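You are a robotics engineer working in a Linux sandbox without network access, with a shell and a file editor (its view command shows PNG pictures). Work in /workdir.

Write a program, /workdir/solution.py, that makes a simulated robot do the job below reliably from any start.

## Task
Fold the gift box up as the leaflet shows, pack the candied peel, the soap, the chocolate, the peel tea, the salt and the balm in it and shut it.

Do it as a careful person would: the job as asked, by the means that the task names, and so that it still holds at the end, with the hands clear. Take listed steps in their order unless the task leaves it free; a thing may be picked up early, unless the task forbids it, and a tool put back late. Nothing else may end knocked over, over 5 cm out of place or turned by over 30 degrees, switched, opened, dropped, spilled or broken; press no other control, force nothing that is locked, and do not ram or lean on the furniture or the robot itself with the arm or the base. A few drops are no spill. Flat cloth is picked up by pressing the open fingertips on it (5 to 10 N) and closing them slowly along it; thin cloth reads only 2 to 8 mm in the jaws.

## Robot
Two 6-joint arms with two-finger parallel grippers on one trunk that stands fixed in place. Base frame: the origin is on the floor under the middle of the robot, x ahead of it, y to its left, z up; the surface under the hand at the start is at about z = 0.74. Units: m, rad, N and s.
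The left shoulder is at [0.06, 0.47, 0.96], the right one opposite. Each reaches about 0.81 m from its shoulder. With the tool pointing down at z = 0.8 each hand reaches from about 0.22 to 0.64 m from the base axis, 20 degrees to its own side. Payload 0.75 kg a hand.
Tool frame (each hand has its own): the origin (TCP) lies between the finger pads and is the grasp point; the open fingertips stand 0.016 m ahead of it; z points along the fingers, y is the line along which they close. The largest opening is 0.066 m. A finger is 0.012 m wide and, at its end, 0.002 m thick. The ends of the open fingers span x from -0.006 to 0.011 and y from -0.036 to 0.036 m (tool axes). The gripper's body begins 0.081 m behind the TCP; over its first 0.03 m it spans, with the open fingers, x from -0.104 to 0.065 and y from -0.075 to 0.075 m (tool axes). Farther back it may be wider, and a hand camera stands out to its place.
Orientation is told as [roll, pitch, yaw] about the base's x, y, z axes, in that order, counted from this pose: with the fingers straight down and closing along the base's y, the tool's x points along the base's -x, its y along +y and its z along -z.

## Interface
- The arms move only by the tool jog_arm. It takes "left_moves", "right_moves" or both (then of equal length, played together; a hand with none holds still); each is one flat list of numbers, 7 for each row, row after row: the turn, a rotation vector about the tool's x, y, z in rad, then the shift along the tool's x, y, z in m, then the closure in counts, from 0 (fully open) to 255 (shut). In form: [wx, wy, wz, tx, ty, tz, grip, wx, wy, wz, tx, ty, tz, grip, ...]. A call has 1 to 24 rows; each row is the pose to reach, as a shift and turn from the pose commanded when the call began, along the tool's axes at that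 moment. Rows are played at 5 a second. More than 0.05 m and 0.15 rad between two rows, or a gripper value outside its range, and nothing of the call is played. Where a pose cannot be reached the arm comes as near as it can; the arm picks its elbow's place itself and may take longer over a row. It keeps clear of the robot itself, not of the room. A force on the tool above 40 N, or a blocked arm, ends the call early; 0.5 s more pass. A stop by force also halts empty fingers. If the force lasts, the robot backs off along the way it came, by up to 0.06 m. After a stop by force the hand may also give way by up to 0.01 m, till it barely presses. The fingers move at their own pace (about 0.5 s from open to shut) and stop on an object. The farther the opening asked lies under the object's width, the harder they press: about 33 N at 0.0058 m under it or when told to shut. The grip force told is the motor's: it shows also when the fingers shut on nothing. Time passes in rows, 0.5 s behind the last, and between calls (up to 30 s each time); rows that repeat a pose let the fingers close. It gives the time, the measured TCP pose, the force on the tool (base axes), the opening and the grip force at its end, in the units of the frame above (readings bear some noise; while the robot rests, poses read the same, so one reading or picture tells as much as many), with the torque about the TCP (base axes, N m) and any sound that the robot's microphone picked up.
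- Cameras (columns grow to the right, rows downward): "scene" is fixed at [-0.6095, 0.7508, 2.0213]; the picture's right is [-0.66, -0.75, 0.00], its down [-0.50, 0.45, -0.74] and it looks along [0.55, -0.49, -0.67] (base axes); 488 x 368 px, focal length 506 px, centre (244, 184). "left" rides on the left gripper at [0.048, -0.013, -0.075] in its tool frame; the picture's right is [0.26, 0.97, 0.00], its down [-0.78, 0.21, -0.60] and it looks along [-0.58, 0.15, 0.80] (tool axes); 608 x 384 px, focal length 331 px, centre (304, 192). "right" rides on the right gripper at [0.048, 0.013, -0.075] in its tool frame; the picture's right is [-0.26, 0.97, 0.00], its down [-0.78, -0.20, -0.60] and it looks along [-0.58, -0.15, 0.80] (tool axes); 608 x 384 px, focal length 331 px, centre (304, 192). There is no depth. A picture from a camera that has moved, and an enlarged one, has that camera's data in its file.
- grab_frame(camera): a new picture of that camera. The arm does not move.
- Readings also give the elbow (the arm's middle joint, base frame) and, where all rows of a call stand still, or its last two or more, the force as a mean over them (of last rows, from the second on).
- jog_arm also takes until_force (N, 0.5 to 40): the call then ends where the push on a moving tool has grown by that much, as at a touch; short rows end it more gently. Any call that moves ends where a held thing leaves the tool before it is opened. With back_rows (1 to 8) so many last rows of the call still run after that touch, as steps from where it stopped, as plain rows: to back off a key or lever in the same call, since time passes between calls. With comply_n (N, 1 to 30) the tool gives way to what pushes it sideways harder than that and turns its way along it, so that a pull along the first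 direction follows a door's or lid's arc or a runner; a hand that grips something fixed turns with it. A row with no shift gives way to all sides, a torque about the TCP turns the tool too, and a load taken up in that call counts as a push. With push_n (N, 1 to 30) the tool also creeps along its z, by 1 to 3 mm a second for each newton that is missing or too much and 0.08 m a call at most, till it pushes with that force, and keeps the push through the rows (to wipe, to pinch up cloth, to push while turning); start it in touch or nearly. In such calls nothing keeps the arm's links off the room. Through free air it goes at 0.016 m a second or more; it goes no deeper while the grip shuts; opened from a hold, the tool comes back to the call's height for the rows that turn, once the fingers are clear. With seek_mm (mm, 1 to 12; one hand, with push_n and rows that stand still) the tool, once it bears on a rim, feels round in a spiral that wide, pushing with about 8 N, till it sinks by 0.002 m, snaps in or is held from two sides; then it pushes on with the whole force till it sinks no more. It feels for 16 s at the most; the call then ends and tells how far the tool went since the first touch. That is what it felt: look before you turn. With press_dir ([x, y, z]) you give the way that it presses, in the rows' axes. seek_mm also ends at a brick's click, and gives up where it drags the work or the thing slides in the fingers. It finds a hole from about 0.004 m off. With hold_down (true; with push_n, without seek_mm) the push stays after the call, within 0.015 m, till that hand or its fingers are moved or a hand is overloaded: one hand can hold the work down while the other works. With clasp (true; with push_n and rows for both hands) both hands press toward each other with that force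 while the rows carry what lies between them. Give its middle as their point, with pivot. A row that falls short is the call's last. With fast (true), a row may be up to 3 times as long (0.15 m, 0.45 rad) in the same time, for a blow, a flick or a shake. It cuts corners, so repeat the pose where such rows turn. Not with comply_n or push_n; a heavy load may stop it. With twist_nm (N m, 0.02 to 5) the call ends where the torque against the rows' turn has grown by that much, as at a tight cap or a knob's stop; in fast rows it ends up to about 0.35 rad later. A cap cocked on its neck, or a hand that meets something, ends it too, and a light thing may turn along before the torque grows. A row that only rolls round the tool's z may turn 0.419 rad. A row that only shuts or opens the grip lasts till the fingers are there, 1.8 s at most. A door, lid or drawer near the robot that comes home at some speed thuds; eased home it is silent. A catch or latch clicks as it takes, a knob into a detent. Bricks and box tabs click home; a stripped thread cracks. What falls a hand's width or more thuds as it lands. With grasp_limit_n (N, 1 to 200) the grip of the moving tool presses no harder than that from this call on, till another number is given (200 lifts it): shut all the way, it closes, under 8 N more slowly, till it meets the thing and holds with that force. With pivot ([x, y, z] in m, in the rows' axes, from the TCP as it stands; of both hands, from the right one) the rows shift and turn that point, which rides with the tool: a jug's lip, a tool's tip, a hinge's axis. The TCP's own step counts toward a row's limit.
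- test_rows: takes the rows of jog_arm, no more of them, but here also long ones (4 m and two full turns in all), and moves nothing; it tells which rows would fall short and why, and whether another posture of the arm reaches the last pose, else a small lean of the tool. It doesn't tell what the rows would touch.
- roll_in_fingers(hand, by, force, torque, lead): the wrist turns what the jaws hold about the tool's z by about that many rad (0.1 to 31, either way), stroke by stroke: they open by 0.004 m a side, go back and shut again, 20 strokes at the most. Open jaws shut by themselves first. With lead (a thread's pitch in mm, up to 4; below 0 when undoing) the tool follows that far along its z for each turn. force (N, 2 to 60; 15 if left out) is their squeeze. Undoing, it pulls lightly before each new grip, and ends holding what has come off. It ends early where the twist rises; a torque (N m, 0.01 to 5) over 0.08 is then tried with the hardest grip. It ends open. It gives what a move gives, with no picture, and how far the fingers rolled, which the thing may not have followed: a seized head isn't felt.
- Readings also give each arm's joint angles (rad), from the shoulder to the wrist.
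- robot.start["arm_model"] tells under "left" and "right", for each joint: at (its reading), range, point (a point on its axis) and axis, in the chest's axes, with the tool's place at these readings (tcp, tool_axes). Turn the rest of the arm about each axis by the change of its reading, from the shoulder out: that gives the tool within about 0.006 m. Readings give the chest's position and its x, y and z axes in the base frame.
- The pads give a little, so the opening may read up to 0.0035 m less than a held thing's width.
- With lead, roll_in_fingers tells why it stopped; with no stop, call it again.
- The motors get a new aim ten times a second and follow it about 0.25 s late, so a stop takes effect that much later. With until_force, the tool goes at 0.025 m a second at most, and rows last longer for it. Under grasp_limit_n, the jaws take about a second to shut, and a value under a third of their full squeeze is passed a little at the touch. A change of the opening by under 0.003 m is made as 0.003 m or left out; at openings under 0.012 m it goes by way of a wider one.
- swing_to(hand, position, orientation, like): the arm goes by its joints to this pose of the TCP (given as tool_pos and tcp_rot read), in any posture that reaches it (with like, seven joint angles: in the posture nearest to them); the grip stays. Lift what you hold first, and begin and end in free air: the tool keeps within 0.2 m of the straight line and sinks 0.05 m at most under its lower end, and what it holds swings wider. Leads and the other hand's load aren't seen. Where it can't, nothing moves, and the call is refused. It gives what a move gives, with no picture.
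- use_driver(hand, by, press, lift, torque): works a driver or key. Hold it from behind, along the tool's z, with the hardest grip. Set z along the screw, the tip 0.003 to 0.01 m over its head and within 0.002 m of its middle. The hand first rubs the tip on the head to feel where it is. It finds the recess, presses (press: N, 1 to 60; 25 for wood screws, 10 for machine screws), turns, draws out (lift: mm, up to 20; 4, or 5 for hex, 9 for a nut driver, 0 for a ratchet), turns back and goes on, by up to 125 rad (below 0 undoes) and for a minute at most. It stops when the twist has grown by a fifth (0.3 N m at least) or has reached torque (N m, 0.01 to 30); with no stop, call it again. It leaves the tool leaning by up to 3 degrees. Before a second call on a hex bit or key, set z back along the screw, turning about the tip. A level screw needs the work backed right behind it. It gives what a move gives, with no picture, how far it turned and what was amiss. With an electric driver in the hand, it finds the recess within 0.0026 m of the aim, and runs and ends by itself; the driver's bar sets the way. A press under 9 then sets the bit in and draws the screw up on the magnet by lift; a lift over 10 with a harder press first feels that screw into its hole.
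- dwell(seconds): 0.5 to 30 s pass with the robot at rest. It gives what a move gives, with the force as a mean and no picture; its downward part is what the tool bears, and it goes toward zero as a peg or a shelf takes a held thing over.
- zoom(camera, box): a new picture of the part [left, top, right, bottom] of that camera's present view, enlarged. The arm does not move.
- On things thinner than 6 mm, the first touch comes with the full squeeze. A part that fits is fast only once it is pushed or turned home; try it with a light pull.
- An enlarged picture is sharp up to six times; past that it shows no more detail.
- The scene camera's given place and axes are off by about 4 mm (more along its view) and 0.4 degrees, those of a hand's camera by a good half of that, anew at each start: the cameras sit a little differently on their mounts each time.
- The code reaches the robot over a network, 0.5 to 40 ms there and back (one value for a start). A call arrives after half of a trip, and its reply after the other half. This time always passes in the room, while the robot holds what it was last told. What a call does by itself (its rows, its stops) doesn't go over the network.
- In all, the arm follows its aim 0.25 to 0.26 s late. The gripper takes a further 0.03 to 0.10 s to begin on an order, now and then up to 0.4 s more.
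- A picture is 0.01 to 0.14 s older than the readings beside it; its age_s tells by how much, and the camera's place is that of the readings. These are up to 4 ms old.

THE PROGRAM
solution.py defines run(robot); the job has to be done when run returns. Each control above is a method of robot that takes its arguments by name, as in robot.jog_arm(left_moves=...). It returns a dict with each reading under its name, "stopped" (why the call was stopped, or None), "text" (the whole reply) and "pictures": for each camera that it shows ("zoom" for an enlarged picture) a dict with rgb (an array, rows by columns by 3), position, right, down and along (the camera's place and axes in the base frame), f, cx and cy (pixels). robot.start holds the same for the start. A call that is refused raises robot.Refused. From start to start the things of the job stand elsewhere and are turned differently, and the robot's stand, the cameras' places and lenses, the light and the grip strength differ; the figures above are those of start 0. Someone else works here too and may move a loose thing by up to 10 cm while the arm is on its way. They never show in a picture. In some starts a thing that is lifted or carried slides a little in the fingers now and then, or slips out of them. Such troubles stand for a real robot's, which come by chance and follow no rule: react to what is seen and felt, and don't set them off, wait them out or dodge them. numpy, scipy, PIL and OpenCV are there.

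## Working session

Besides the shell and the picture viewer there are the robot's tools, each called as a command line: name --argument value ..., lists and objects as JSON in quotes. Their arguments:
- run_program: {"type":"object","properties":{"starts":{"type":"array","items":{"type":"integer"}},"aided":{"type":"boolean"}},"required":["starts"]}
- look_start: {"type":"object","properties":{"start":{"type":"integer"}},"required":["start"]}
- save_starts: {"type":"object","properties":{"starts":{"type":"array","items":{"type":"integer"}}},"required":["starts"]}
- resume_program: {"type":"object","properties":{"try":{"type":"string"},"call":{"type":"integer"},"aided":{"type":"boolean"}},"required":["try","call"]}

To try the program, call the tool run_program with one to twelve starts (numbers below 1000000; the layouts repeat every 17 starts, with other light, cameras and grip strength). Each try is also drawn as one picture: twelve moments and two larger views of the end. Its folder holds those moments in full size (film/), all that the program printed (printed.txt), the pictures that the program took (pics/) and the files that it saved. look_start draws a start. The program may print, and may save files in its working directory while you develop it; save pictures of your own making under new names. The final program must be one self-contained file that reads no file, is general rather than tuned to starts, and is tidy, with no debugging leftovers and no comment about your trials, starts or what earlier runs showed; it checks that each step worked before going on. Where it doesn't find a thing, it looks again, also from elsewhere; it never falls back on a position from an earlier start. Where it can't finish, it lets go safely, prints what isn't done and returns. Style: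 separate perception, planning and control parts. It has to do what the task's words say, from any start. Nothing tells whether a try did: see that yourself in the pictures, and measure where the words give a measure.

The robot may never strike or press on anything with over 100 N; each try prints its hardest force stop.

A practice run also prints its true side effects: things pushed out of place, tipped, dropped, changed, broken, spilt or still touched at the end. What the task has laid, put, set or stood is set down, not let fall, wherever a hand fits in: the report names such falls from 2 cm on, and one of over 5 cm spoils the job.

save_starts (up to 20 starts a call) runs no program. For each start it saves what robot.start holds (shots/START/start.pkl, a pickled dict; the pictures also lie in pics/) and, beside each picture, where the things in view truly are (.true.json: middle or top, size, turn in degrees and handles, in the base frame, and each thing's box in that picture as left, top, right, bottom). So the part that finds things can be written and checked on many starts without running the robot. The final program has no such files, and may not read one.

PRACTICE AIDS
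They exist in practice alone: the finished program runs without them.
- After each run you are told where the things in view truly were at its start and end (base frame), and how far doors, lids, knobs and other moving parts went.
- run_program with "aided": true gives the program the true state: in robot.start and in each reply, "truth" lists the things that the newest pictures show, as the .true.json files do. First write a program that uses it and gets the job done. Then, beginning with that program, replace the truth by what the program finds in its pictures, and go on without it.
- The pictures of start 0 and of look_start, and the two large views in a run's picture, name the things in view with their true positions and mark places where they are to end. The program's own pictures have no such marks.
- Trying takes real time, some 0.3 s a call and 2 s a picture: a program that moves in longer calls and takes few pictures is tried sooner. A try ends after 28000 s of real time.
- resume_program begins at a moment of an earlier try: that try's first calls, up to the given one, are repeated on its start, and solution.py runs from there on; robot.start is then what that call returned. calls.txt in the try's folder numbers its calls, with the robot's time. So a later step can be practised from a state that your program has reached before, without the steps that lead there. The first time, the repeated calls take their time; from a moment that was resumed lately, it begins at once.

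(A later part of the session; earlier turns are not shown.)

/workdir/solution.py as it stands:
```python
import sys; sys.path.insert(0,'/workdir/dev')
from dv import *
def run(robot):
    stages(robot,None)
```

run_program --starts '[400,401,402,403,404,405,406,407]' --aided true

```text
start 400: the program ran to its end; ended at 644 s after 393 calls; force stops 0; side effects: gift box inner is still touched; picture: runs/113_start400/film.png
truly, at the start (base frame, m): gift box middle [0.442, 0.071, 0.741], turned 15.0 degrees; candied peel middle [0.345, -0.164, 0.749], turned -108.0 degrees; gift box inside top [0.442, 0.073, 0.743], turned 15.0 degrees; soap middle [0.423, -0.224, 0.749], turned -83.0 degrees; chocolate middle [0.505, -0.253, 0.748], turned -48.0 degrees; peel tea middle [0.316, -0.251, 0.749], turned -110.0 degrees; salt middle [0.44, -0.331, 0.749], turned -97.0 degrees; balm middle [0.534, -0.349, 0.748], turned -82.0 degrees; gift box left side middle [0.322, 0.039, 0.741], turned to 0.0 degrees (shut 90.0, open 0.0); gift box left front ear middle [0.35, -0.065, 0.741], turned to -0.0 degrees (shut 90.0, open 0.0); gift box left back ear middle [0.294, 0.143, 0.741], turned to 0.0 degrees (shut 90.0, open 0.0); gift box front wall middle [0.471, -0.034, 0.741], turned to -0.0 degrees (shut 90.0, open 0.0); gift box wall top middle [0.479, -0.064, 0.741], turned to -0.0 degrees (shut 90.0, open 0.0); gift box back wall middle [0.414, 0.177, 0.741], turned to -0.0 degrees (shut 90.0, open 0.0); gift box inner wall middle [0.486, -0.094, 0.741], turned to -0.0 degrees (shut 90.0, open 0.0); gift box right side middle [0.562, 0.103, 0.741], turned to 0.0 degrees (shut 90.0, open 0.0)
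truly, at the end (base frame, m): gift box middle [0.359, 0.21, 0.742], turned 2.0 degrees; candied peel middle [0.345, -0.164, 0.749], turned -108.0 degrees; gift box inside top [0.359, 0.212, 0.743], turned 2.0 degrees; soap middle [0.423, -0.224, 0.749], turned -83.0 degrees; chocolate middle [0.505, -0.253, 0.748], turned -48.0 degrees; peel tea middle [0.316, -0.251, 0.749], turned -110.0 degrees; salt middle [0.44, -0.331, 0.749], turned -97.0 degrees; balm middle [0.534, -0.349, 0.748], turned -82.0 degrees; gift box inner wall middle [0.366, 0.04, 0.741], turned to 0.4 degrees (shut 90.0, open 0.0); gift box wall top middle [0.364, 0.07, 0.742], turned to 0.4 degrees (shut 90.0, open 0.0); gift box left front ear middle [0.26, 0.099, 0.77], turned to -12.7 degrees (shut 90.0, open 0.0); gift box front wall middle [0.363, 0.101, 0.742], turned to -1.0 degrees (shut 90.0, open 0.0); gift box right front ear middle [0.47, 0.109, 0.77], turned to -22.1 degrees (shut 90.0, open 0.0); gift box left side middle [0.262, 0.206, 0.77], turned to 88.3 degrees (shut 90.0, open 0.0); gift box left back ear middle [0.288, 0.287, 0.77], turned to 87.7 degrees (shut 90.0, open 0.0); gift box back wall middle [0.355, 0.319, 0.742], turned to 0.1 degrees (shut 90.0, open 0.0)
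truly, parts that move: gift box left side turns from 90 (shut) to 0 (open) degrees: 0 at the start, 0 to 148 on the way, 88.3 at the end; gift box left front ear turns from 90 (shut) to 0 (open) degrees: -0 at the start, -27.8 to -0 on the way, -12.7 at the end; gift box left back ear turns from 90 (shut) to 0 (open) degrees: 0 at the start, -27.8 to 155.2 on the way, 87.7 at the end; gift box front wall turns from 90 (shut) to 0 (open) degrees: -0 at the start, -4 to 0.3 on the way, -1 at the end; gift box wall top turns from 90 (shut) to 0 (open) degrees: -0 at the start, -0.1 to 1.3 on the way, 0.4 at the end; gift box back wall turns from 90 (shut) to 0 (open) degrees: -0 at the start, -0.9 to 1 on the way, 0.1 at the end; gift box inner wall turns from 90 (shut) to 0 (open) degrees: -0 at the start, -0 to 2.3 on the way, 0.4 at the end; gift box right side turns from 90 (shut) to 0 (open) degrees: 0 at the start, 0 to 152.6 on the way, 90.5 at the end
FAILED 393 the left back ear would not fold

start 401: the program ran to its end; ended at 761 s after 454 calls; force stops 0; side effects: gift box inner is still touched; picture: runs/113_start401/film.png
truly, at the start (base frame, m): gift box middle [0.428, 0.044, 0.741], turned -16.0 degrees; candied peel middle [0.308, -0.198, 0.749], turned -66.0 degrees; gift box inside top [0.428, 0.045, 0.743], turned -16.0 degrees; soap middle [0.424, -0.257, 0.749], turned -59.0 degrees; chocolate middle [0.573, -0.305, 0.748], turned -68.0 degrees; peel tea middle [0.324, -0.322, 0.749], turned -48.0 degrees; salt middle [0.442, -0.396, 0.749], turned -65.0 degrees; balm middle [0.574, -0.399, 0.748], turned -69.0 degrees; gift box left front ear middle [0.279, -0.026, 0.741], turned to -0.0 degrees (shut 90.0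, open 0.0); gift box left side middle [0.309, 0.078, 0.741], turned to 0.0 degrees (shut 90.0, open 0.0); gift box front wall middle [0.398, -0.062, 0.741], turned to -0.0 degrees (shut 90.0, open 0.0); gift box wall top middle [0.389, -0.091, 0.741], turned to -0.0 degrees (shut 90.0, open 0.0); gift box inner wall middle [0.381, -0.12, 0.741], turned to -0.0 degrees (shut 90.0, open 0.0); gift box left back ear middle [0.338, 0.181, 0.741], turned to 0.0 degrees (shut 90.0, open 0.0); gift box right front ear middle [0.518, -0.094, 0.741], turned to -0.0 degrees (shut 90.0, open 0.0); gift box back wall middle [0.458, 0.149, 0.741], turned to -0.0 degrees (shut 90.0, open 0.0)
truly, at the end (base frame, m): gift box middle [0.364, 0.216, 0.742], turned 1.0 degrees; candied peel middle [0.308, -0.198, 0.749], turned -66.0 degrees; gift box inside top [0.364, 0.218, 0.743], turned 1.0 degrees; soap middle [0.424, -0.257, 0.749], turned -59.0 degrees; chocolate middle [0.573, -0.305, 0.748], turned -68.0 degrees; salt middle [0.442, -0.396, 0.749], turned -65.0 degrees; balm middle [0.574, -0.399, 0.748], turned -69.0 degrees; gift box inner wall middle [0.367, 0.046, 0.741], turned to 0.2 degrees (shut 90.0, open 0.0); gift box wall top middle [0.367, 0.076, 0.741], turned to -0.2 degrees (shut 90.0, open 0.0); gift box right front ear middle [0.433, 0.138, 0.77], turned to 87.2 degrees (shut 90.0, open 0.0); gift box front wall middle [0.366, 0.107, 0.742], turned to 0.0 degrees (shut 90.0, open 0.0); gift box left front ear middle [0.296, 0.135, 0.771], turned to 87.6 degrees (shut 90.0, open 0.0); gift box right side middle [0.461, 0.218, 0.769], turned to 88.3 degrees (shut 90.0, open 0.0); gift box left back ear middle [0.293, 0.294, 0.771], turned to 86.8 degrees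 (shut 90.0, open 0.0); gift box left side middle [0.265, 0.214, 0.769], turned to 86.2 degrees (shut 90.0, open 0.0); gift box back wall middle [0.361, 0.325, 0.742], turned to -0.1 degrees (shut 90.0, open 0.0)
truly, parts that move: gift box left front ear turns from 90 (shut) to 0 (open) degrees: -0 at the start, -25 to 157.6 on the way, 87.6 at the end; gift box left side turns from 90 (shut) to 0 (open) degrees: 0 at the start, 0 to 146.7 on the way, 86.2 at the end; gift box front wall turns from 90 (shut) to 0 (open) degrees: -0 at the start, -4 to 0.4 on the way, 0 at the end; gift box wall top turns from 90 (shut) to 0 (open) degrees: -0 at the start, -0.2 to 1.6 on the way, -0.2 at the end; gift box inner wall turns from 90 (shut) to 0 (open) degrees: -0 at the start, -0 to 2.2 on the way, 0.2 at the end; gift box left back ear turns from 90 (shut) to 0 (open) degrees: 0 at the start, -25.3 to 155.8 on the way, 86.8 at the end; gift box right front ear turns from 90 (shut) to 0 (open) degrees: -0 at the start, -44.8 to 151.1 on the way, 87.2 at the end; gift box back wall turns from 90 (shut) to 0 (open) degrees: -0 at the start, -1.6 to 0.2 on the way, -0.1 at the end
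FAILED 454 the left front ear would not fold

start 402: the program ran to its end; ended at 808 s after 471 calls; force stops 0; side effects: gift box inner is still touched; picture: runs/113_start402/film.png
truly, at the start (base frame, m): gift box middle [0.399, 0.06, 0.741], turned 14.0 degrees; candied peel middle [0.353, -0.23, 0.749], turned -71.0 degrees; gift box inside top [0.398, 0.061, 0.743], turned 14.0 degrees; soap middle [0.479, -0.242, 0.749], turned -123.0 degrees; chocolate middle [0.572, -0.156, 0.748], turned -77.0 degrees; salt middle [0.419, -0.365, 0.749], turned -114.0 degrees; balm middle [0.607, -0.331, 0.748], turned -76.0 degrees; gift box left side middle [0.278, 0.029, 0.741], turned to 0.0 degrees (shut 90.0, open 0.0); gift box left front ear middle [0.305, -0.075, 0.741], turned to -0.0 degrees (shut 90.0, open 0.0); gift box left back ear middle [0.252, 0.133, 0.741], turned to 0.0 degrees (shut 90.0, open 0.0); gift box front wall middle [0.426, -0.046, 0.741], turned to -0.0 degrees (shut 90.0, open 0.0); gift box wall top middle [0.433, -0.076, 0.741], turned to -0.0 degrees (shut 90.0, open 0.0); gift box inner wall middle [0.441, -0.106, 0.741], turned to -0.0 degrees (shut 90.0, open 0.0); gift box back wall middle [0.372, 0.166, 0.741], turned to -0.0 degrees (shut 90.0, open 0.0); gift box left lid wing middle [0.236, 0.242, 0.741], turned to 0.0 degrees (shut 90.0, open 0.0); gift box right side middle [0.519, 0.09, 0.741], turned to 0.0 degrees (shut 90.0, open 0.0)
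truly, at the end (base frame, m): gift box middle [0.36, 0.218, 0.742], turned 1.0 degrees; candied peel middle [0.353, -0.23, 0.749], turned -71.0 degrees; gift box inside top [0.36, 0.219, 0.743], turned 1.0 degrees; soap middle [0.479, -0.242, 0.749], turned -123.0 degrees; chocolate middle [0.572, -0.156, 0.748], turned -77.0 degrees; peel tea middle [0.299, -0.372, 0.749], turned -97.0 degrees; salt middle [0.419, -0.365, 0.749], turned -114.0 degrees; balm middle [0.607, -0.331, 0.748], turned -76.0 degrees; gift box inner wall middle [0.362, 0.047, 0.741], turned to 0.4 degrees (shut 90.0, open 0.0); gift box wall top middle [0.362, 0.077, 0.742], turned to 0.4 degrees (shut 90.0, open 0.0); gift box right front ear middle [0.43, 0.139, 0.771], turned to 88.2 degrees (shut 90.0, open 0.0); gift box front wall middle [0.362, 0.108, 0.742], turned to -1.0 degrees (shut 90.0, open 0.0); gift box left front ear middle [0.293, 0.137, 0.771], turned to 87.5 degrees (shut 90.0, open 0.0); gift box right side middle [0.458, 0.219, 0.77], turned to 87.1 degrees (shut 90.0, open 0.0); gift box left back ear middle [0.291, 0.297, 0.771], turned to 86.8 degrees (shut 90.0, open 0.0); gift box left side middle [0.262, 0.217, 0.77], turned to 87.1 degrees (shut 90.0, open 0.0)
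truly, parts that move: gift box left side turns from 90 (shut) to 0 (open) degrees: 0 at the start, 0 to 148 on the way, 87.1 at the end; gift box left front ear turns from 90 (shut) to 0 (open) degrees: -0 at the start, -27.8 to 155.7 on the way, 87.5 at the end; gift box left back ear turns from 90 (shut) to 0 (open) degrees: 0 at the start, -27.8 to 155.1 on the way, 86.8 at the end; gift box front wall turns from 90 (shut) to 0 (open) degrees: -0 at the start, -5.1 to 0.1 on the way, -1 at the end; gift box wall top turns from 90 (shut) to 0 (open) degrees: -0 at the start, -0.2 to 1.7 on the way, 0.4 at the end; gift box inner wall turns from 90 (shut) to 0 (open) degrees: -0 at the start, -0 to 2.5 on the way, 0.4 at the end; gift box back wall turns from 90 (shut) to 0 (open) degrees: -0 at the start, -1.5 to 1 on the way, 0.1 at the end; gift box left lid wing turns from 90 (shut) to 0 (open) degrees: 0 at the start, 0 to 0 on the way, 0 at the end
FAILED 471 the left front ear would not fold

start 403: the program ran to its end; ended at 769 s after 461 calls; force stops 0; side effects: gift box inner is still touched; picture: runs/113_start403/film.png
truly, at the start (base frame, m): gift box middle [0.421, 0.048, 0.741], turned 34.0 degrees; candied peel middle [0.304, -0.248, 0.749], turned -97.0 degrees; gift box inside top [0.42, 0.049, 0.743], turned 34.0 degrees; soap middle [0.474, -0.271, 0.749], turned -92.0 degrees; chocolate middle [0.569, -0.226, 0.748], turned -63.0 degrees; peel tea middle [0.312, -0.329, 0.749], turned -111.0 degrees; salt middle [0.436, -0.361, 0.749], turned -113.0 degrees; balm middle [0.533, -0.36, 0.748], turned -56.0 degrees; gift box left side middle [0.318, -0.021, 0.741], turned to 0.0 degrees (shut 90.0, open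 0.0); gift box left back ear middle [0.258, 0.068, 0.741], turned to 0.0 degrees (shut 90.0, open 0.0); gift box left front ear middle [0.378, -0.111, 0.741], turned to -0.0 degrees (shut 90.0, open 0.0); gift box back wall middle [0.36, 0.139, 0.741], turned to -0.0 degrees (shut 90.0, open 0.0); gift box front wall middle [0.482, -0.043, 0.741], turned to -0.0 degrees (shut 90.0, open 0.0); gift box left lid wing middle [0.206, 0.165, 0.741], turned to 0.0 degrees (shut 90.0, open 0.0); gift box wall top middle [0.499, -0.068, 0.741], turned to -0.0 degrees (shut 90.0, open 0.0); gift box inner wall middle [0.516, -0.094, 0.741], turned to -0.0 degrees (shut 90.0, open 0.0)
truly, at the end (base frame, m): gift box middle [0.372, 0.205, 0.742], turned 4.0 degrees; candied peel middle [0.304, -0.248, 0.749], turned -97.0 degrees; gift box inside top [0.372, 0.207, 0.743], turned 4.0 degrees; chocolate middle [0.569, -0.226, 0.748], turned -63.0 degrees; gift box inner wall middle [0.384, 0.035, 0.741], turned to 0.3 degrees (shut 90.0, open 0.0); gift box wall top middle [0.382, 0.066, 0.742], turned to 0.3 degrees (shut 90.0, open 0.0); gift box right front ear middle [0.445, 0.131, 0.77], turned to 86.9 degrees (shut 90.0, open 0.0); gift box front wall middle [0.38, 0.096, 0.742], turned to -0.7 degrees (shut 90.0, open 0.0); gift box left front ear middle [0.31, 0.121, 0.77], turned to 86.9 degrees (shut 90.0, open 0.0); gift box right side middle [0.469, 0.212, 0.769], turned to 88.3 degrees (shut 90.0, open 0.0); gift box left back ear middle [0.298, 0.28, 0.77], turned to 87.1 degrees (shut 90.0, open 0.0); gift box left side middle [0.275, 0.199, 0.769], turned to 88.4 degrees (shut 90.0, open 0.0); gift box back wall middle [0.364, 0.314, 0.742], turned to 0.2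 degrees (shut 90.0, open 0.0); gift box left lid wing middle [0.244, 0.414, 0.742], turned to 0.0 degrees (shut 90.0, open 0.0); gift box right back ear middle [0.434, 0.29, 0.77], turned to 86.8 degrees (shut 90.0, open 0.0); gift box lid middle [0.357, 0.418, 0.742], turned to 0.0 degrees (shut 90.0, open 0.0)
truly, parts that move: gift box left side turns from 90 (shut) to 0 (open) degrees: 0 at the start, 0 to 149.5 on the way, 88.4 at the end; gift box left back ear turns from 90 (shut) to 0 (open) degrees: 0 at the start, -33.8 to 155.3 on the way, 87.1 at the end; gift box left front ear turns from 90 (shut) to 0 (open) degrees: -0 at the start, -33.4 to 155.9 on the way, 86.9 at the end; gift box back wall turns from 90 (shut) to 0 (open) degrees: -0 at the start, -0.8 to 0.4 on the way, 0.2 at the end; gift box front wall turns from 90 (shut) to 0 (open) degrees: -0 at the start, -3.9 to 0.1 on the way, -0.7 at the end; gift box left lid wing turns from 90 (shut) to 0 (open) degrees: 0 at the start, 0 to 0 on the way, 0 at the end; gift box wall top turns from 90 (shut) to 0 (open) degrees: -0 at the start, -0.2 to 1.1 on the way, 0.3 at the end; gift box inner wall turns from 90 (shut) to 0 (open) degrees: -0 at the start, -0 to 2.1 on the way, 0.3 at the end
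FAILED 461 the left front ear would not fold

start 404: the program ran to its end; ended at 1894 s after 1275 calls; force stops 1, the hardest at 50 N; side effects: none; picture: runs/113_start404/film.png
truly, at the start (base frame, m): gift box middle [0.395, 0.057, 0.741], turned -19.0 degrees; candied peel middle [0.309, -0.191, 0.749], turned -110.0 degrees; gift box inside top [0.396, 0.059, 0.743], turned -19.0 degrees; soap middle [0.437, -0.241, 0.749], turned -74.0 degrees; chocolate middle [0.509, -0.238, 0.748], turned -64.0 degrees; peel tea middle [0.384, -0.36, 0.749], turned -59.0 degrees; salt middle [0.473, -0.399, 0.749], turned -68.0 degrees; balm middle [0.543, -0.327, 0.748], turned -88.0 degrees; gift box left front ear middle [0.243, -0.003, 0.741], turned to -0.0 degrees (shut 90.0, open 0.0); gift box front wall middle [0.359, -0.046, 0.741], turned to -0.0 degrees (shut 90.0, open 0.0); gift box wall top middle [0.349, -0.075, 0.741], turned to -0.0 degrees (shut 90.0, open 0.0); gift box left side middle [0.278, 0.098, 0.741], turned to 0.0 degrees (shut 90.0, open 0.0); gift box inner wall middle [0.339, -0.104, 0.741], turned to -0.0 degrees (shut 90.0, open 0.0); gift box left back ear middle [0.314, 0.2, 0.741], turned to 0.0 degrees (shut 90.0, open 0.0); gift box right front ear middle [0.477, -0.085, 0.741], turned to -0.0 degrees (shut 90.0, open 0.0); gift box back wall middle [0.431, 0.16, 0.741], turned to -0.0 degrees (shut 90.0, open 0.0)
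truly, at the end (base frame, m): gift box middle [0.359, -0.023, 0.741], turned 0.0 degrees; candied peel middle [0.415, -0.048, 0.752], turned -180.0 degrees; gift box inside top [0.359, -0.021, 0.743], turned 0.0 degrees; soap middle [0.302, -0.05, 0.752], turned -180.0 degrees; chocolate middle [0.36, 0.01, 0.751], turned 179.0 degrees; peel tea middle [0.413, 0.008, 0.752], turned -80.0 degrees; salt middle [0.306, 0.007, 0.752], turned -77.0 degrees; balm middle [0.358, -0.043, 0.751], turned -104.0 degrees; gift box wall top middle [0.358, -0.101, 0.797], turned to 79.4 degrees (shut 90.0, open 0.0); gift box front wall middle [0.358, -0.105, 0.769], turned to 89.6 degrees (shut 90.0, open 0.0); gift box inner wall middle [0.359, -0.098, 0.771], turned to 99.8 degrees (shut 90.0, open 0.0); gift box lid flap middle [0.359, -0.093, 0.769], turned to 85.9 degrees (shut 90.0, open 0.0); gift box back wall middle [0.36, 0.06, 0.769], turned to 87.8 degrees (shut 90.0, open 0.0); gift box left back ear middle [0.292, 0.056, 0.769], turned to 89.8 degrees (shut 90.0, open 0.0); gift box right back ear middle [0.427, 0.055, 0.769], turned to 89.7 degrees (shut 90.0, open 0.0); gift box lid middle [0.359, -0.016, 0.794], turned to 93.9 degrees (shut 90.0, open 0.0)
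truly, parts that move: gift box left front ear turns from 90 (shut) to 0 (open) degrees: -0 at the start, -26.8 to 156.2 on the way, 89.6 at the end; gift box front wall turns from 90 (shut) to 0 (open) degrees: -0 at the start, -4.3 to 90.6 on the way, 89.6 at the end; gift box wall top turns from 90 (shut) to 0 (open) degrees: -0 at the start, -0.2 to 81.1 on the way, 79.4 at the end; gift box left side turns from 90 (shut) to 0 (open) degrees: 0 at the start, 0 to 147.3 on the way, 89.6 at the end; gift box inner wall turns from 90 (shut) to 0 (open) degrees: -0 at the start, -0 to 131.5 on the way, 99.8 at the end; gift box left back ear turns from 90 (shut) to 0 (open) degrees: 0 at the start, -27.1 to 155.2 on the way, 89.8 at the end; gift box right front ear turns from 90 (shut) to 0 (open) degrees: -0 at the start, -41.5 to 149.5 on the way, 89.6 at the end; gift box back wall turns from 90 (shut) to 0 (open) degrees: -0 at the start, -1.5 to 90.5 on the way, 87.8 at the end
The candied peel is no longer on the table, but its label was not seen in the box.

start 405: the program ran to its end; ended at 747 s after 431 calls; force stops 0; side effects: gift box inner is still touched; picture: runs/113_start405/film.png
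truly, at the start (base frame, m): gift box middle [0.449, 0.036, 0.741], turned 6.0 degrees; candied peel middle [0.337, -0.272, 0.749], turned -93.0 degrees; gift box inside top [0.449, 0.038, 0.743], turned 6.0 degrees; soap middle [0.433, -0.247, 0.749], turned -82.0 degrees; chocolate middle [0.549, -0.245, 0.748], turned -107.0 degrees; peel tea middle [0.297, -0.384, 0.749], turned -77.0 degrees; salt middle [0.418, -0.355, 0.749], turned -74.0 degrees; balm middle [0.594, -0.359, 0.748], turned -74.0 degrees; gift box left side middle [0.325, 0.024, 0.741], turned to 0.0 degrees (shut 90.0, open 0.0); gift box left front ear middle [0.336, -0.083, 0.741], turned to -0.0 degrees (shut 90.0, open 0.0); gift box left back ear middle [0.315, 0.131, 0.741], turned to 0.0 degrees (shut 90.0, open 0.0); gift box front wall middle [0.46, -0.072, 0.741], turned to -0.0 degrees (shut 90.0, open 0.0); gift box wall top middle [0.463, -0.103, 0.741], turned to -0.0 degrees (shut 90.0, open 0.0); gift box back wall middle [0.438, 0.145, 0.741], turned to -0.0 degrees (shut 90.0, open 0.0); gift box inner wall middle [0.466, -0.133, 0.741], turned to -0.0 degrees (shut 90.0, open 0.0); gift box left lid wing middle [0.315, 0.241, 0.741], turned to 0.0 degrees (shut 90.0, open 0.0)
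truly, at the end (base frame, m): gift box middle [0.352, 0.215, 0.742], turned 5.0 degrees; candied peel middle [0.337, -0.272, 0.749], turned -93.0 degrees; gift box inside top [0.352, 0.217, 0.743], turned 5.0 degrees; soap middle [0.433, -0.247, 0.749], turned -82.0 degrees; chocolate middle [0.549, -0.245, 0.748], turned -107.0 degrees; peel tea middle [0.297, -0.384, 0.749], turned -77.0 degrees; salt middle [0.418, -0.355, 0.749], turned -74.0 degrees; balm middle [0.594, -0.359, 0.748], turned -74.0 degrees; gift box inner wall middle [0.367, 0.045, 0.741], turned to 0.2 degrees (shut 90.0, open 0.0); gift box wall top middle [0.364, 0.076, 0.741], turned to -0.2 degrees (shut 90.0, open 0.0); gift box right front ear middle [0.427, 0.142, 0.77], turned to 87.9 degrees (shut 90.0, open 0.0); gift box front wall middle [0.361, 0.106, 0.742], turned to 0.0 degrees (shut 90.0, open 0.0); gift box left front ear middle [0.291, 0.13, 0.77], turned to 87.6 degrees (shut 90.0, open 0.0); gift box right side middle [0.45, 0.223, 0.769], turned to 87.1 degrees (shut 90.0, open 0.0); gift box left back ear middle [0.277, 0.289, 0.771], turned to 86.0 degrees (shut 90.0, open 0.0); gift box left side middle [0.255, 0.207, 0.769], turned to 87.2 degrees (shut 90.0, open 0.0)
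truly, parts that move: gift box left side turns from 90 (shut) to 0 (open) degrees: 0 at the start, 0 to 147 on the way, 87.2 at the end; gift box left front ear turns from 90 (shut) to 0 (open) degrees: -0 at the start, -25.7 to 157.6 on the way, 87.6 at the end; gift box left back ear turns from 90 (shut) to 0 (open) degrees: 0 at the start, -26.1 to 154.7 on the way, 86 at the end; gift box front wall turns from 90 (shut) to 0 (open) degrees: -0 at the start, -4.2 to 0.4 on the way, 0 at the end; gift box wall top turns from 90 (shut) to 0 (open) degrees: -0 at the start, -0.2 to 1.3 on the way, -0.2 at the end; gift box back wall turns from 90 (shut) to 0 (open) degrees: -0 at the start, -1.5 to 0.6 on the way, 0 at the end; gift box inner wall turns from 90 (shut) to 0 (open) degrees: -0 at the start, -0 to 2.2 on the way, 0.2 at the end; gift box left lid wing turns from 90 (shut) to 0 (open) degrees: 0 at the start, 0 to 0 on the way, 0 at the end
FAILED 431 the left front ear would not fold

start 406: the program ran to its end; ended at 1897 s after 1191 calls; force stops 1, the hardest at 42 N; side effects: none; picture: runs/113_start406/film.png
truly, at the start (base frame, m): gift box middle [0.409, 0.053, 0.741], turned -34.0 degrees; candied peel middle [0.326, -0.24, 0.749], turned -54.0 degrees; gift box inside top [0.41, 0.054, 0.743], turned -34.0 degrees; soap middle [0.411, -0.225, 0.749], turned -84.0 degrees; chocolate middle [0.552, -0.191, 0.748], turned -80.0 degrees; peel tea middle [0.384, -0.332, 0.749], turned -71.0 degrees; salt middle [0.457, -0.362, 0.749], turned -79.0 degrees; balm middle [0.539, -0.351, 0.748], turned -91.0 degrees; gift box left front ear middle [0.246, 0.033, 0.741], turned to -0.0 degrees (shut 90.0, open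 0.0); gift box front wall middle [0.347, -0.038, 0.741], turned to -0.0 degrees (shut 90.0, open 0.0); gift box wall top middle [0.33, -0.063, 0.741], turned to -0.0 degrees (shut 90.0, open 0.0); gift box inner wall middle [0.313, -0.088, 0.741], turned to -0.0 degrees (shut 90.0, open 0.0); gift box left side middle [0.306, 0.122, 0.741], turned to 0.0 degrees (shut 90.0, open 0.0); gift box right front ear middle [0.451, -0.106, 0.741], turned to -0.0 degrees (shut 90.0, open 0.0); gift box left back ear middle [0.366, 0.211, 0.741], turned to 0.0 degrees (shut 90.0, open 0.0); gift box back wall middle [0.47, 0.143, 0.741], turned to -0.0 degrees (shut 90.0, open 0.0)
truly, at the end (base frame, m): gift box middle [0.354, -0.023, 0.741], turned -1.0 degrees; candied peel middle [0.41, -0.049, 0.752], turned -180.0 degrees; gift box inside top [0.354, -0.021, 0.743], turned -1.0 degrees; soap middle [0.301, -0.049, 0.752], turned -179.0 degrees; chocolate middle [0.357, 0.011, 0.751], turned 179.0 degrees; peel tea middle [0.411, 0.007, 0.752], turned -95.0 degrees; salt middle [0.3, 0.007, 0.752], turned -96.0 degrees; balm middle [0.355, -0.047, 0.751], turned -104.0 degrees; gift box wall top middle [0.353, -0.101, 0.797], turned to 79.4 degrees (shut 90.0, open 0.0); gift box front wall middle [0.352, -0.105, 0.769], turned to 89.6 degrees (shut 90.0, open 0.0); gift box inner wall middle [0.353, -0.098, 0.771], turned to 99.7 degrees (shut 90.0, open 0.0); gift box back wall middle [0.355, 0.06, 0.769], turned to 87.8 degrees (shut 90.0, open 0.0); gift box left back ear middle [0.287, 0.056, 0.769], turned to 89.8 degrees (shut 90.0, open 0.0); gift box right back ear middle [0.422, 0.055, 0.769], turned to 89.7 degrees (shut 90.0, open 0.0); gift box lid middle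 [0.354, -0.016, 0.795], turned to 93.6 degrees (shut 90.0, open 0.0); gift box left side middle [0.257, -0.022, 0.769], turned to 89.5 degrees (shut 90.0, open 0.0)
truly, parts that move: gift box left front ear turns from 90 (shut) to 0 (open) degrees: -0 at the start, -27.1 to 156.8 on the way, 89.6 at the end; gift box front wall turns from 90 (shut) to 0 (open) degrees: -0 at the start, -4 to 90.5 on the way, 89.6 at the end; gift box wall top turns from 90 (shut) to 0 (open) degrees: -0 at the start, -0.2 to 81.1 on the way, 79.4 at the end; gift box inner wall turns from 90 (shut) to 0 (open) degrees: -0 at the start, -0 to 130.3 on the way, 99.7 at the end; gift box left side turns from 90 (shut) to 0 (open) degrees: 0 at the start, 0 to 147.4 on the way, 89.5 at the end; gift box right front ear turns from 90 (shut) to 0 (open) degrees: -0 at the start, -38.3 to 152.1 on the way, 89.6 at the end; gift box left back ear turns from 90 (shut) to 0 (open) degrees: 0 at the start, -27.4 to 155.4 on the way, 89.8 at the end; gift box back wall turns from 90 (shut) to 0 (open) degrees: -0 at the start, -1.5 to 90.5 on the way, 87.8 at the end

start 407: the program ran to its end; ended at 1826 s after 1155 calls; force stops 0; side effects: none; picture: runs/113_start407/film.png
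truly, at the start (base frame, m): gift box middle [0.45, 0.056, 0.741], turned -10.0 degrees; candied peel middle [0.372, -0.277, 0.749], turned -108.0 degrees; gift box inside top [0.45, 0.058, 0.743], turned -10.0 degrees; soap middle [0.462, -0.286, 0.749], turned -101.0 degrees; chocolate middle [0.545, -0.204, 0.748], turned -91.0 degrees; peel tea middle [0.298, -0.327, 0.749], turned -92.0 degrees; salt middle [0.442, -0.394, 0.749], turned -105.0 degrees; balm middle [0.617, -0.294, 0.748], turned -106.0 degrees; gift box left front ear middle [0.309, -0.028, 0.741], turned to -0.0 degrees (shut 90.0, open 0.0); gift box left side middle [0.328, 0.077, 0.741], turned to 0.0 degrees (shut 90.0, open 0.0); gift box front wall middle [0.431, -0.052, 0.741], turned to -0.0 degrees (shut 90.0, open 0.0); gift box wall top middle [0.426, -0.082, 0.741], turned to -0.0 degrees (shut 90.0, open 0.0); gift box inner wall middle [0.42, -0.112, 0.741], turned to -0.0 degrees (shut 90.0, open 0.0); gift box left back ear middle [0.347, 0.183, 0.741], turned to 0.0 degrees (shut 90.0, open 0.0); gift box back wall middle [0.469, 0.164, 0.741], turned to -0.0 degrees (shut 90.0, open 0.0); gift box right front ear middle [0.553, -0.072, 0.741], turned to -0.0 degrees (shut 90.0, open 0.0)
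truly, at the end (base frame, m): gift box middle [0.358, -0.024, 0.741], turned 1.0 degrees; candied peel middle [0.415, -0.048, 0.752], turned -178.0 degrees; gift box inside top [0.358, -0.022, 0.743], turned 1.0 degrees; soap middle [0.3, -0.053, 0.752], turned 178.0 degrees; chocolate middle [0.358, 0.011, 0.751], turned -179.0 degrees; peel tea middle [0.416, 0.01, 0.752], turned -62.0 degrees; salt middle [0.305, 0.005, 0.752], turned -114.0 degrees; balm middle [0.362, -0.049, 0.751], turned -153.0 degrees; gift box wall top middle [0.358, -0.102, 0.797], turned to 78.8 degrees (shut 90.0, open 0.0); gift box front wall middle [0.359, -0.105, 0.769], turned to 89.6 degrees (shut 90.0, open 0.0); gift box inner wall middle [0.358, -0.098, 0.771], turned to 100.3 degrees (shut 90.0, open 0.0); gift box back wall middle [0.357, 0.059, 0.769], turned to 87.8 degrees (shut 90.0, open 0.0); gift box left back ear middle [0.289, 0.054, 0.769], turned to 89.7 degrees (shut 90.0, open 0.0); gift box right back ear middle [0.424, 0.056, 0.769], turned to 89.8 degrees (shut 90.0, open 0.0); gift box lid middle [0.357, -0.016, 0.794], turned to 94.0 degrees (shut 90.0, open 0.0); gift box left side middle [0.261, -0.025, 0.769], turned to 89.6 degrees (shut 90.0, open 0.0)
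truly, parts that move: gift box left front ear turns from 90 (shut) to 0 (open) degrees: -0 at the start, -22.8 to 156.3 on the way, 89.6 at the end; gift box left side turns from 90 (shut) to 0 (open) degrees: 0 at the start, 0 to 145.9 on the way, 89.6 at the end; gift box front wall turns from 90 (shut) to 0 (open) degrees: -0 at the start, -3.9 to 90.6 on the way, 89.6 at the end; gift box wall top turns from 90 (shut) to 0 (open) degrees: -0 at the start, -0.3 to 80.6 on the way, 78.8 at the end; gift box inner wall turns from 90 (shut) to 0 (open) degrees: -0 at the start, -0 to 133.4 on the way, 100.3 at the end; gift box left back ear turns from 90 (shut) to 0 (open) degrees: 0 at the start, -23 to 155.1 on the way, 89.7 at the end; gift box back wall turns from 90 (shut) to 0 (open) degrees: -0 at the start, -1.5 to 90.5 on the way, 87.8 at the end; gift box right front ear turns from 90 (shut) to 0 (open) degrees: -0 at the start, -45.8 to 153.5 on the way, 89.6 at the end
```

```bash
cd /workdir && ls && ls runs 2>/dev/null | tail -20; cat dev/lg.sh; cat dev/use.sh; wc -l src/*.py
```

```text
dev
m.png
m_scene.png
pics
runs
shots
solution.py
src
src_v1
src_v2
src_v3
src_v4
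src_v5
src_v6
start0
109_start304
109_start305
109_start306
109_start307
109_start308
109_start309
109_start310
109_start311
110_start304
110_start308
111_start304
112_start308
113_start400
113_start401
113_start402
113_start403
113_start404
113_start405
113_start406
113_start407
#!/bin/bash
# lg.sh [run dir pattern] : compact log
d=$(ls -d /workdir/runs/${1:-*} | tail -1); sed -E 's/ +/ /g; s/\[ /[/g; s/ \]/]/g; s/box \[([0-9.]+), ([-0-9.]+), [0-9.]+\]/@\1,\2/' $d/log.txt | { if [ -n "$2" ]; then sed -E "s/ ($2)=[-0-9.]+//g"; else cat; fi; } | cut -c1-230
#!/bin/bash
# use.sh "<args of stages after robot>"
cat > /workdir/solution.py <<F
import sys; sys.path.insert(0,'/workdir/dev')
from dv import *
def run(robot):
    stages(robot,$1)
F
  389 src/a_geometry.py
  438 src/b_perception.py
  260 src/c_control.py
  350 src/d_planning.py
  610 src/e_job.py
 2047 total
```

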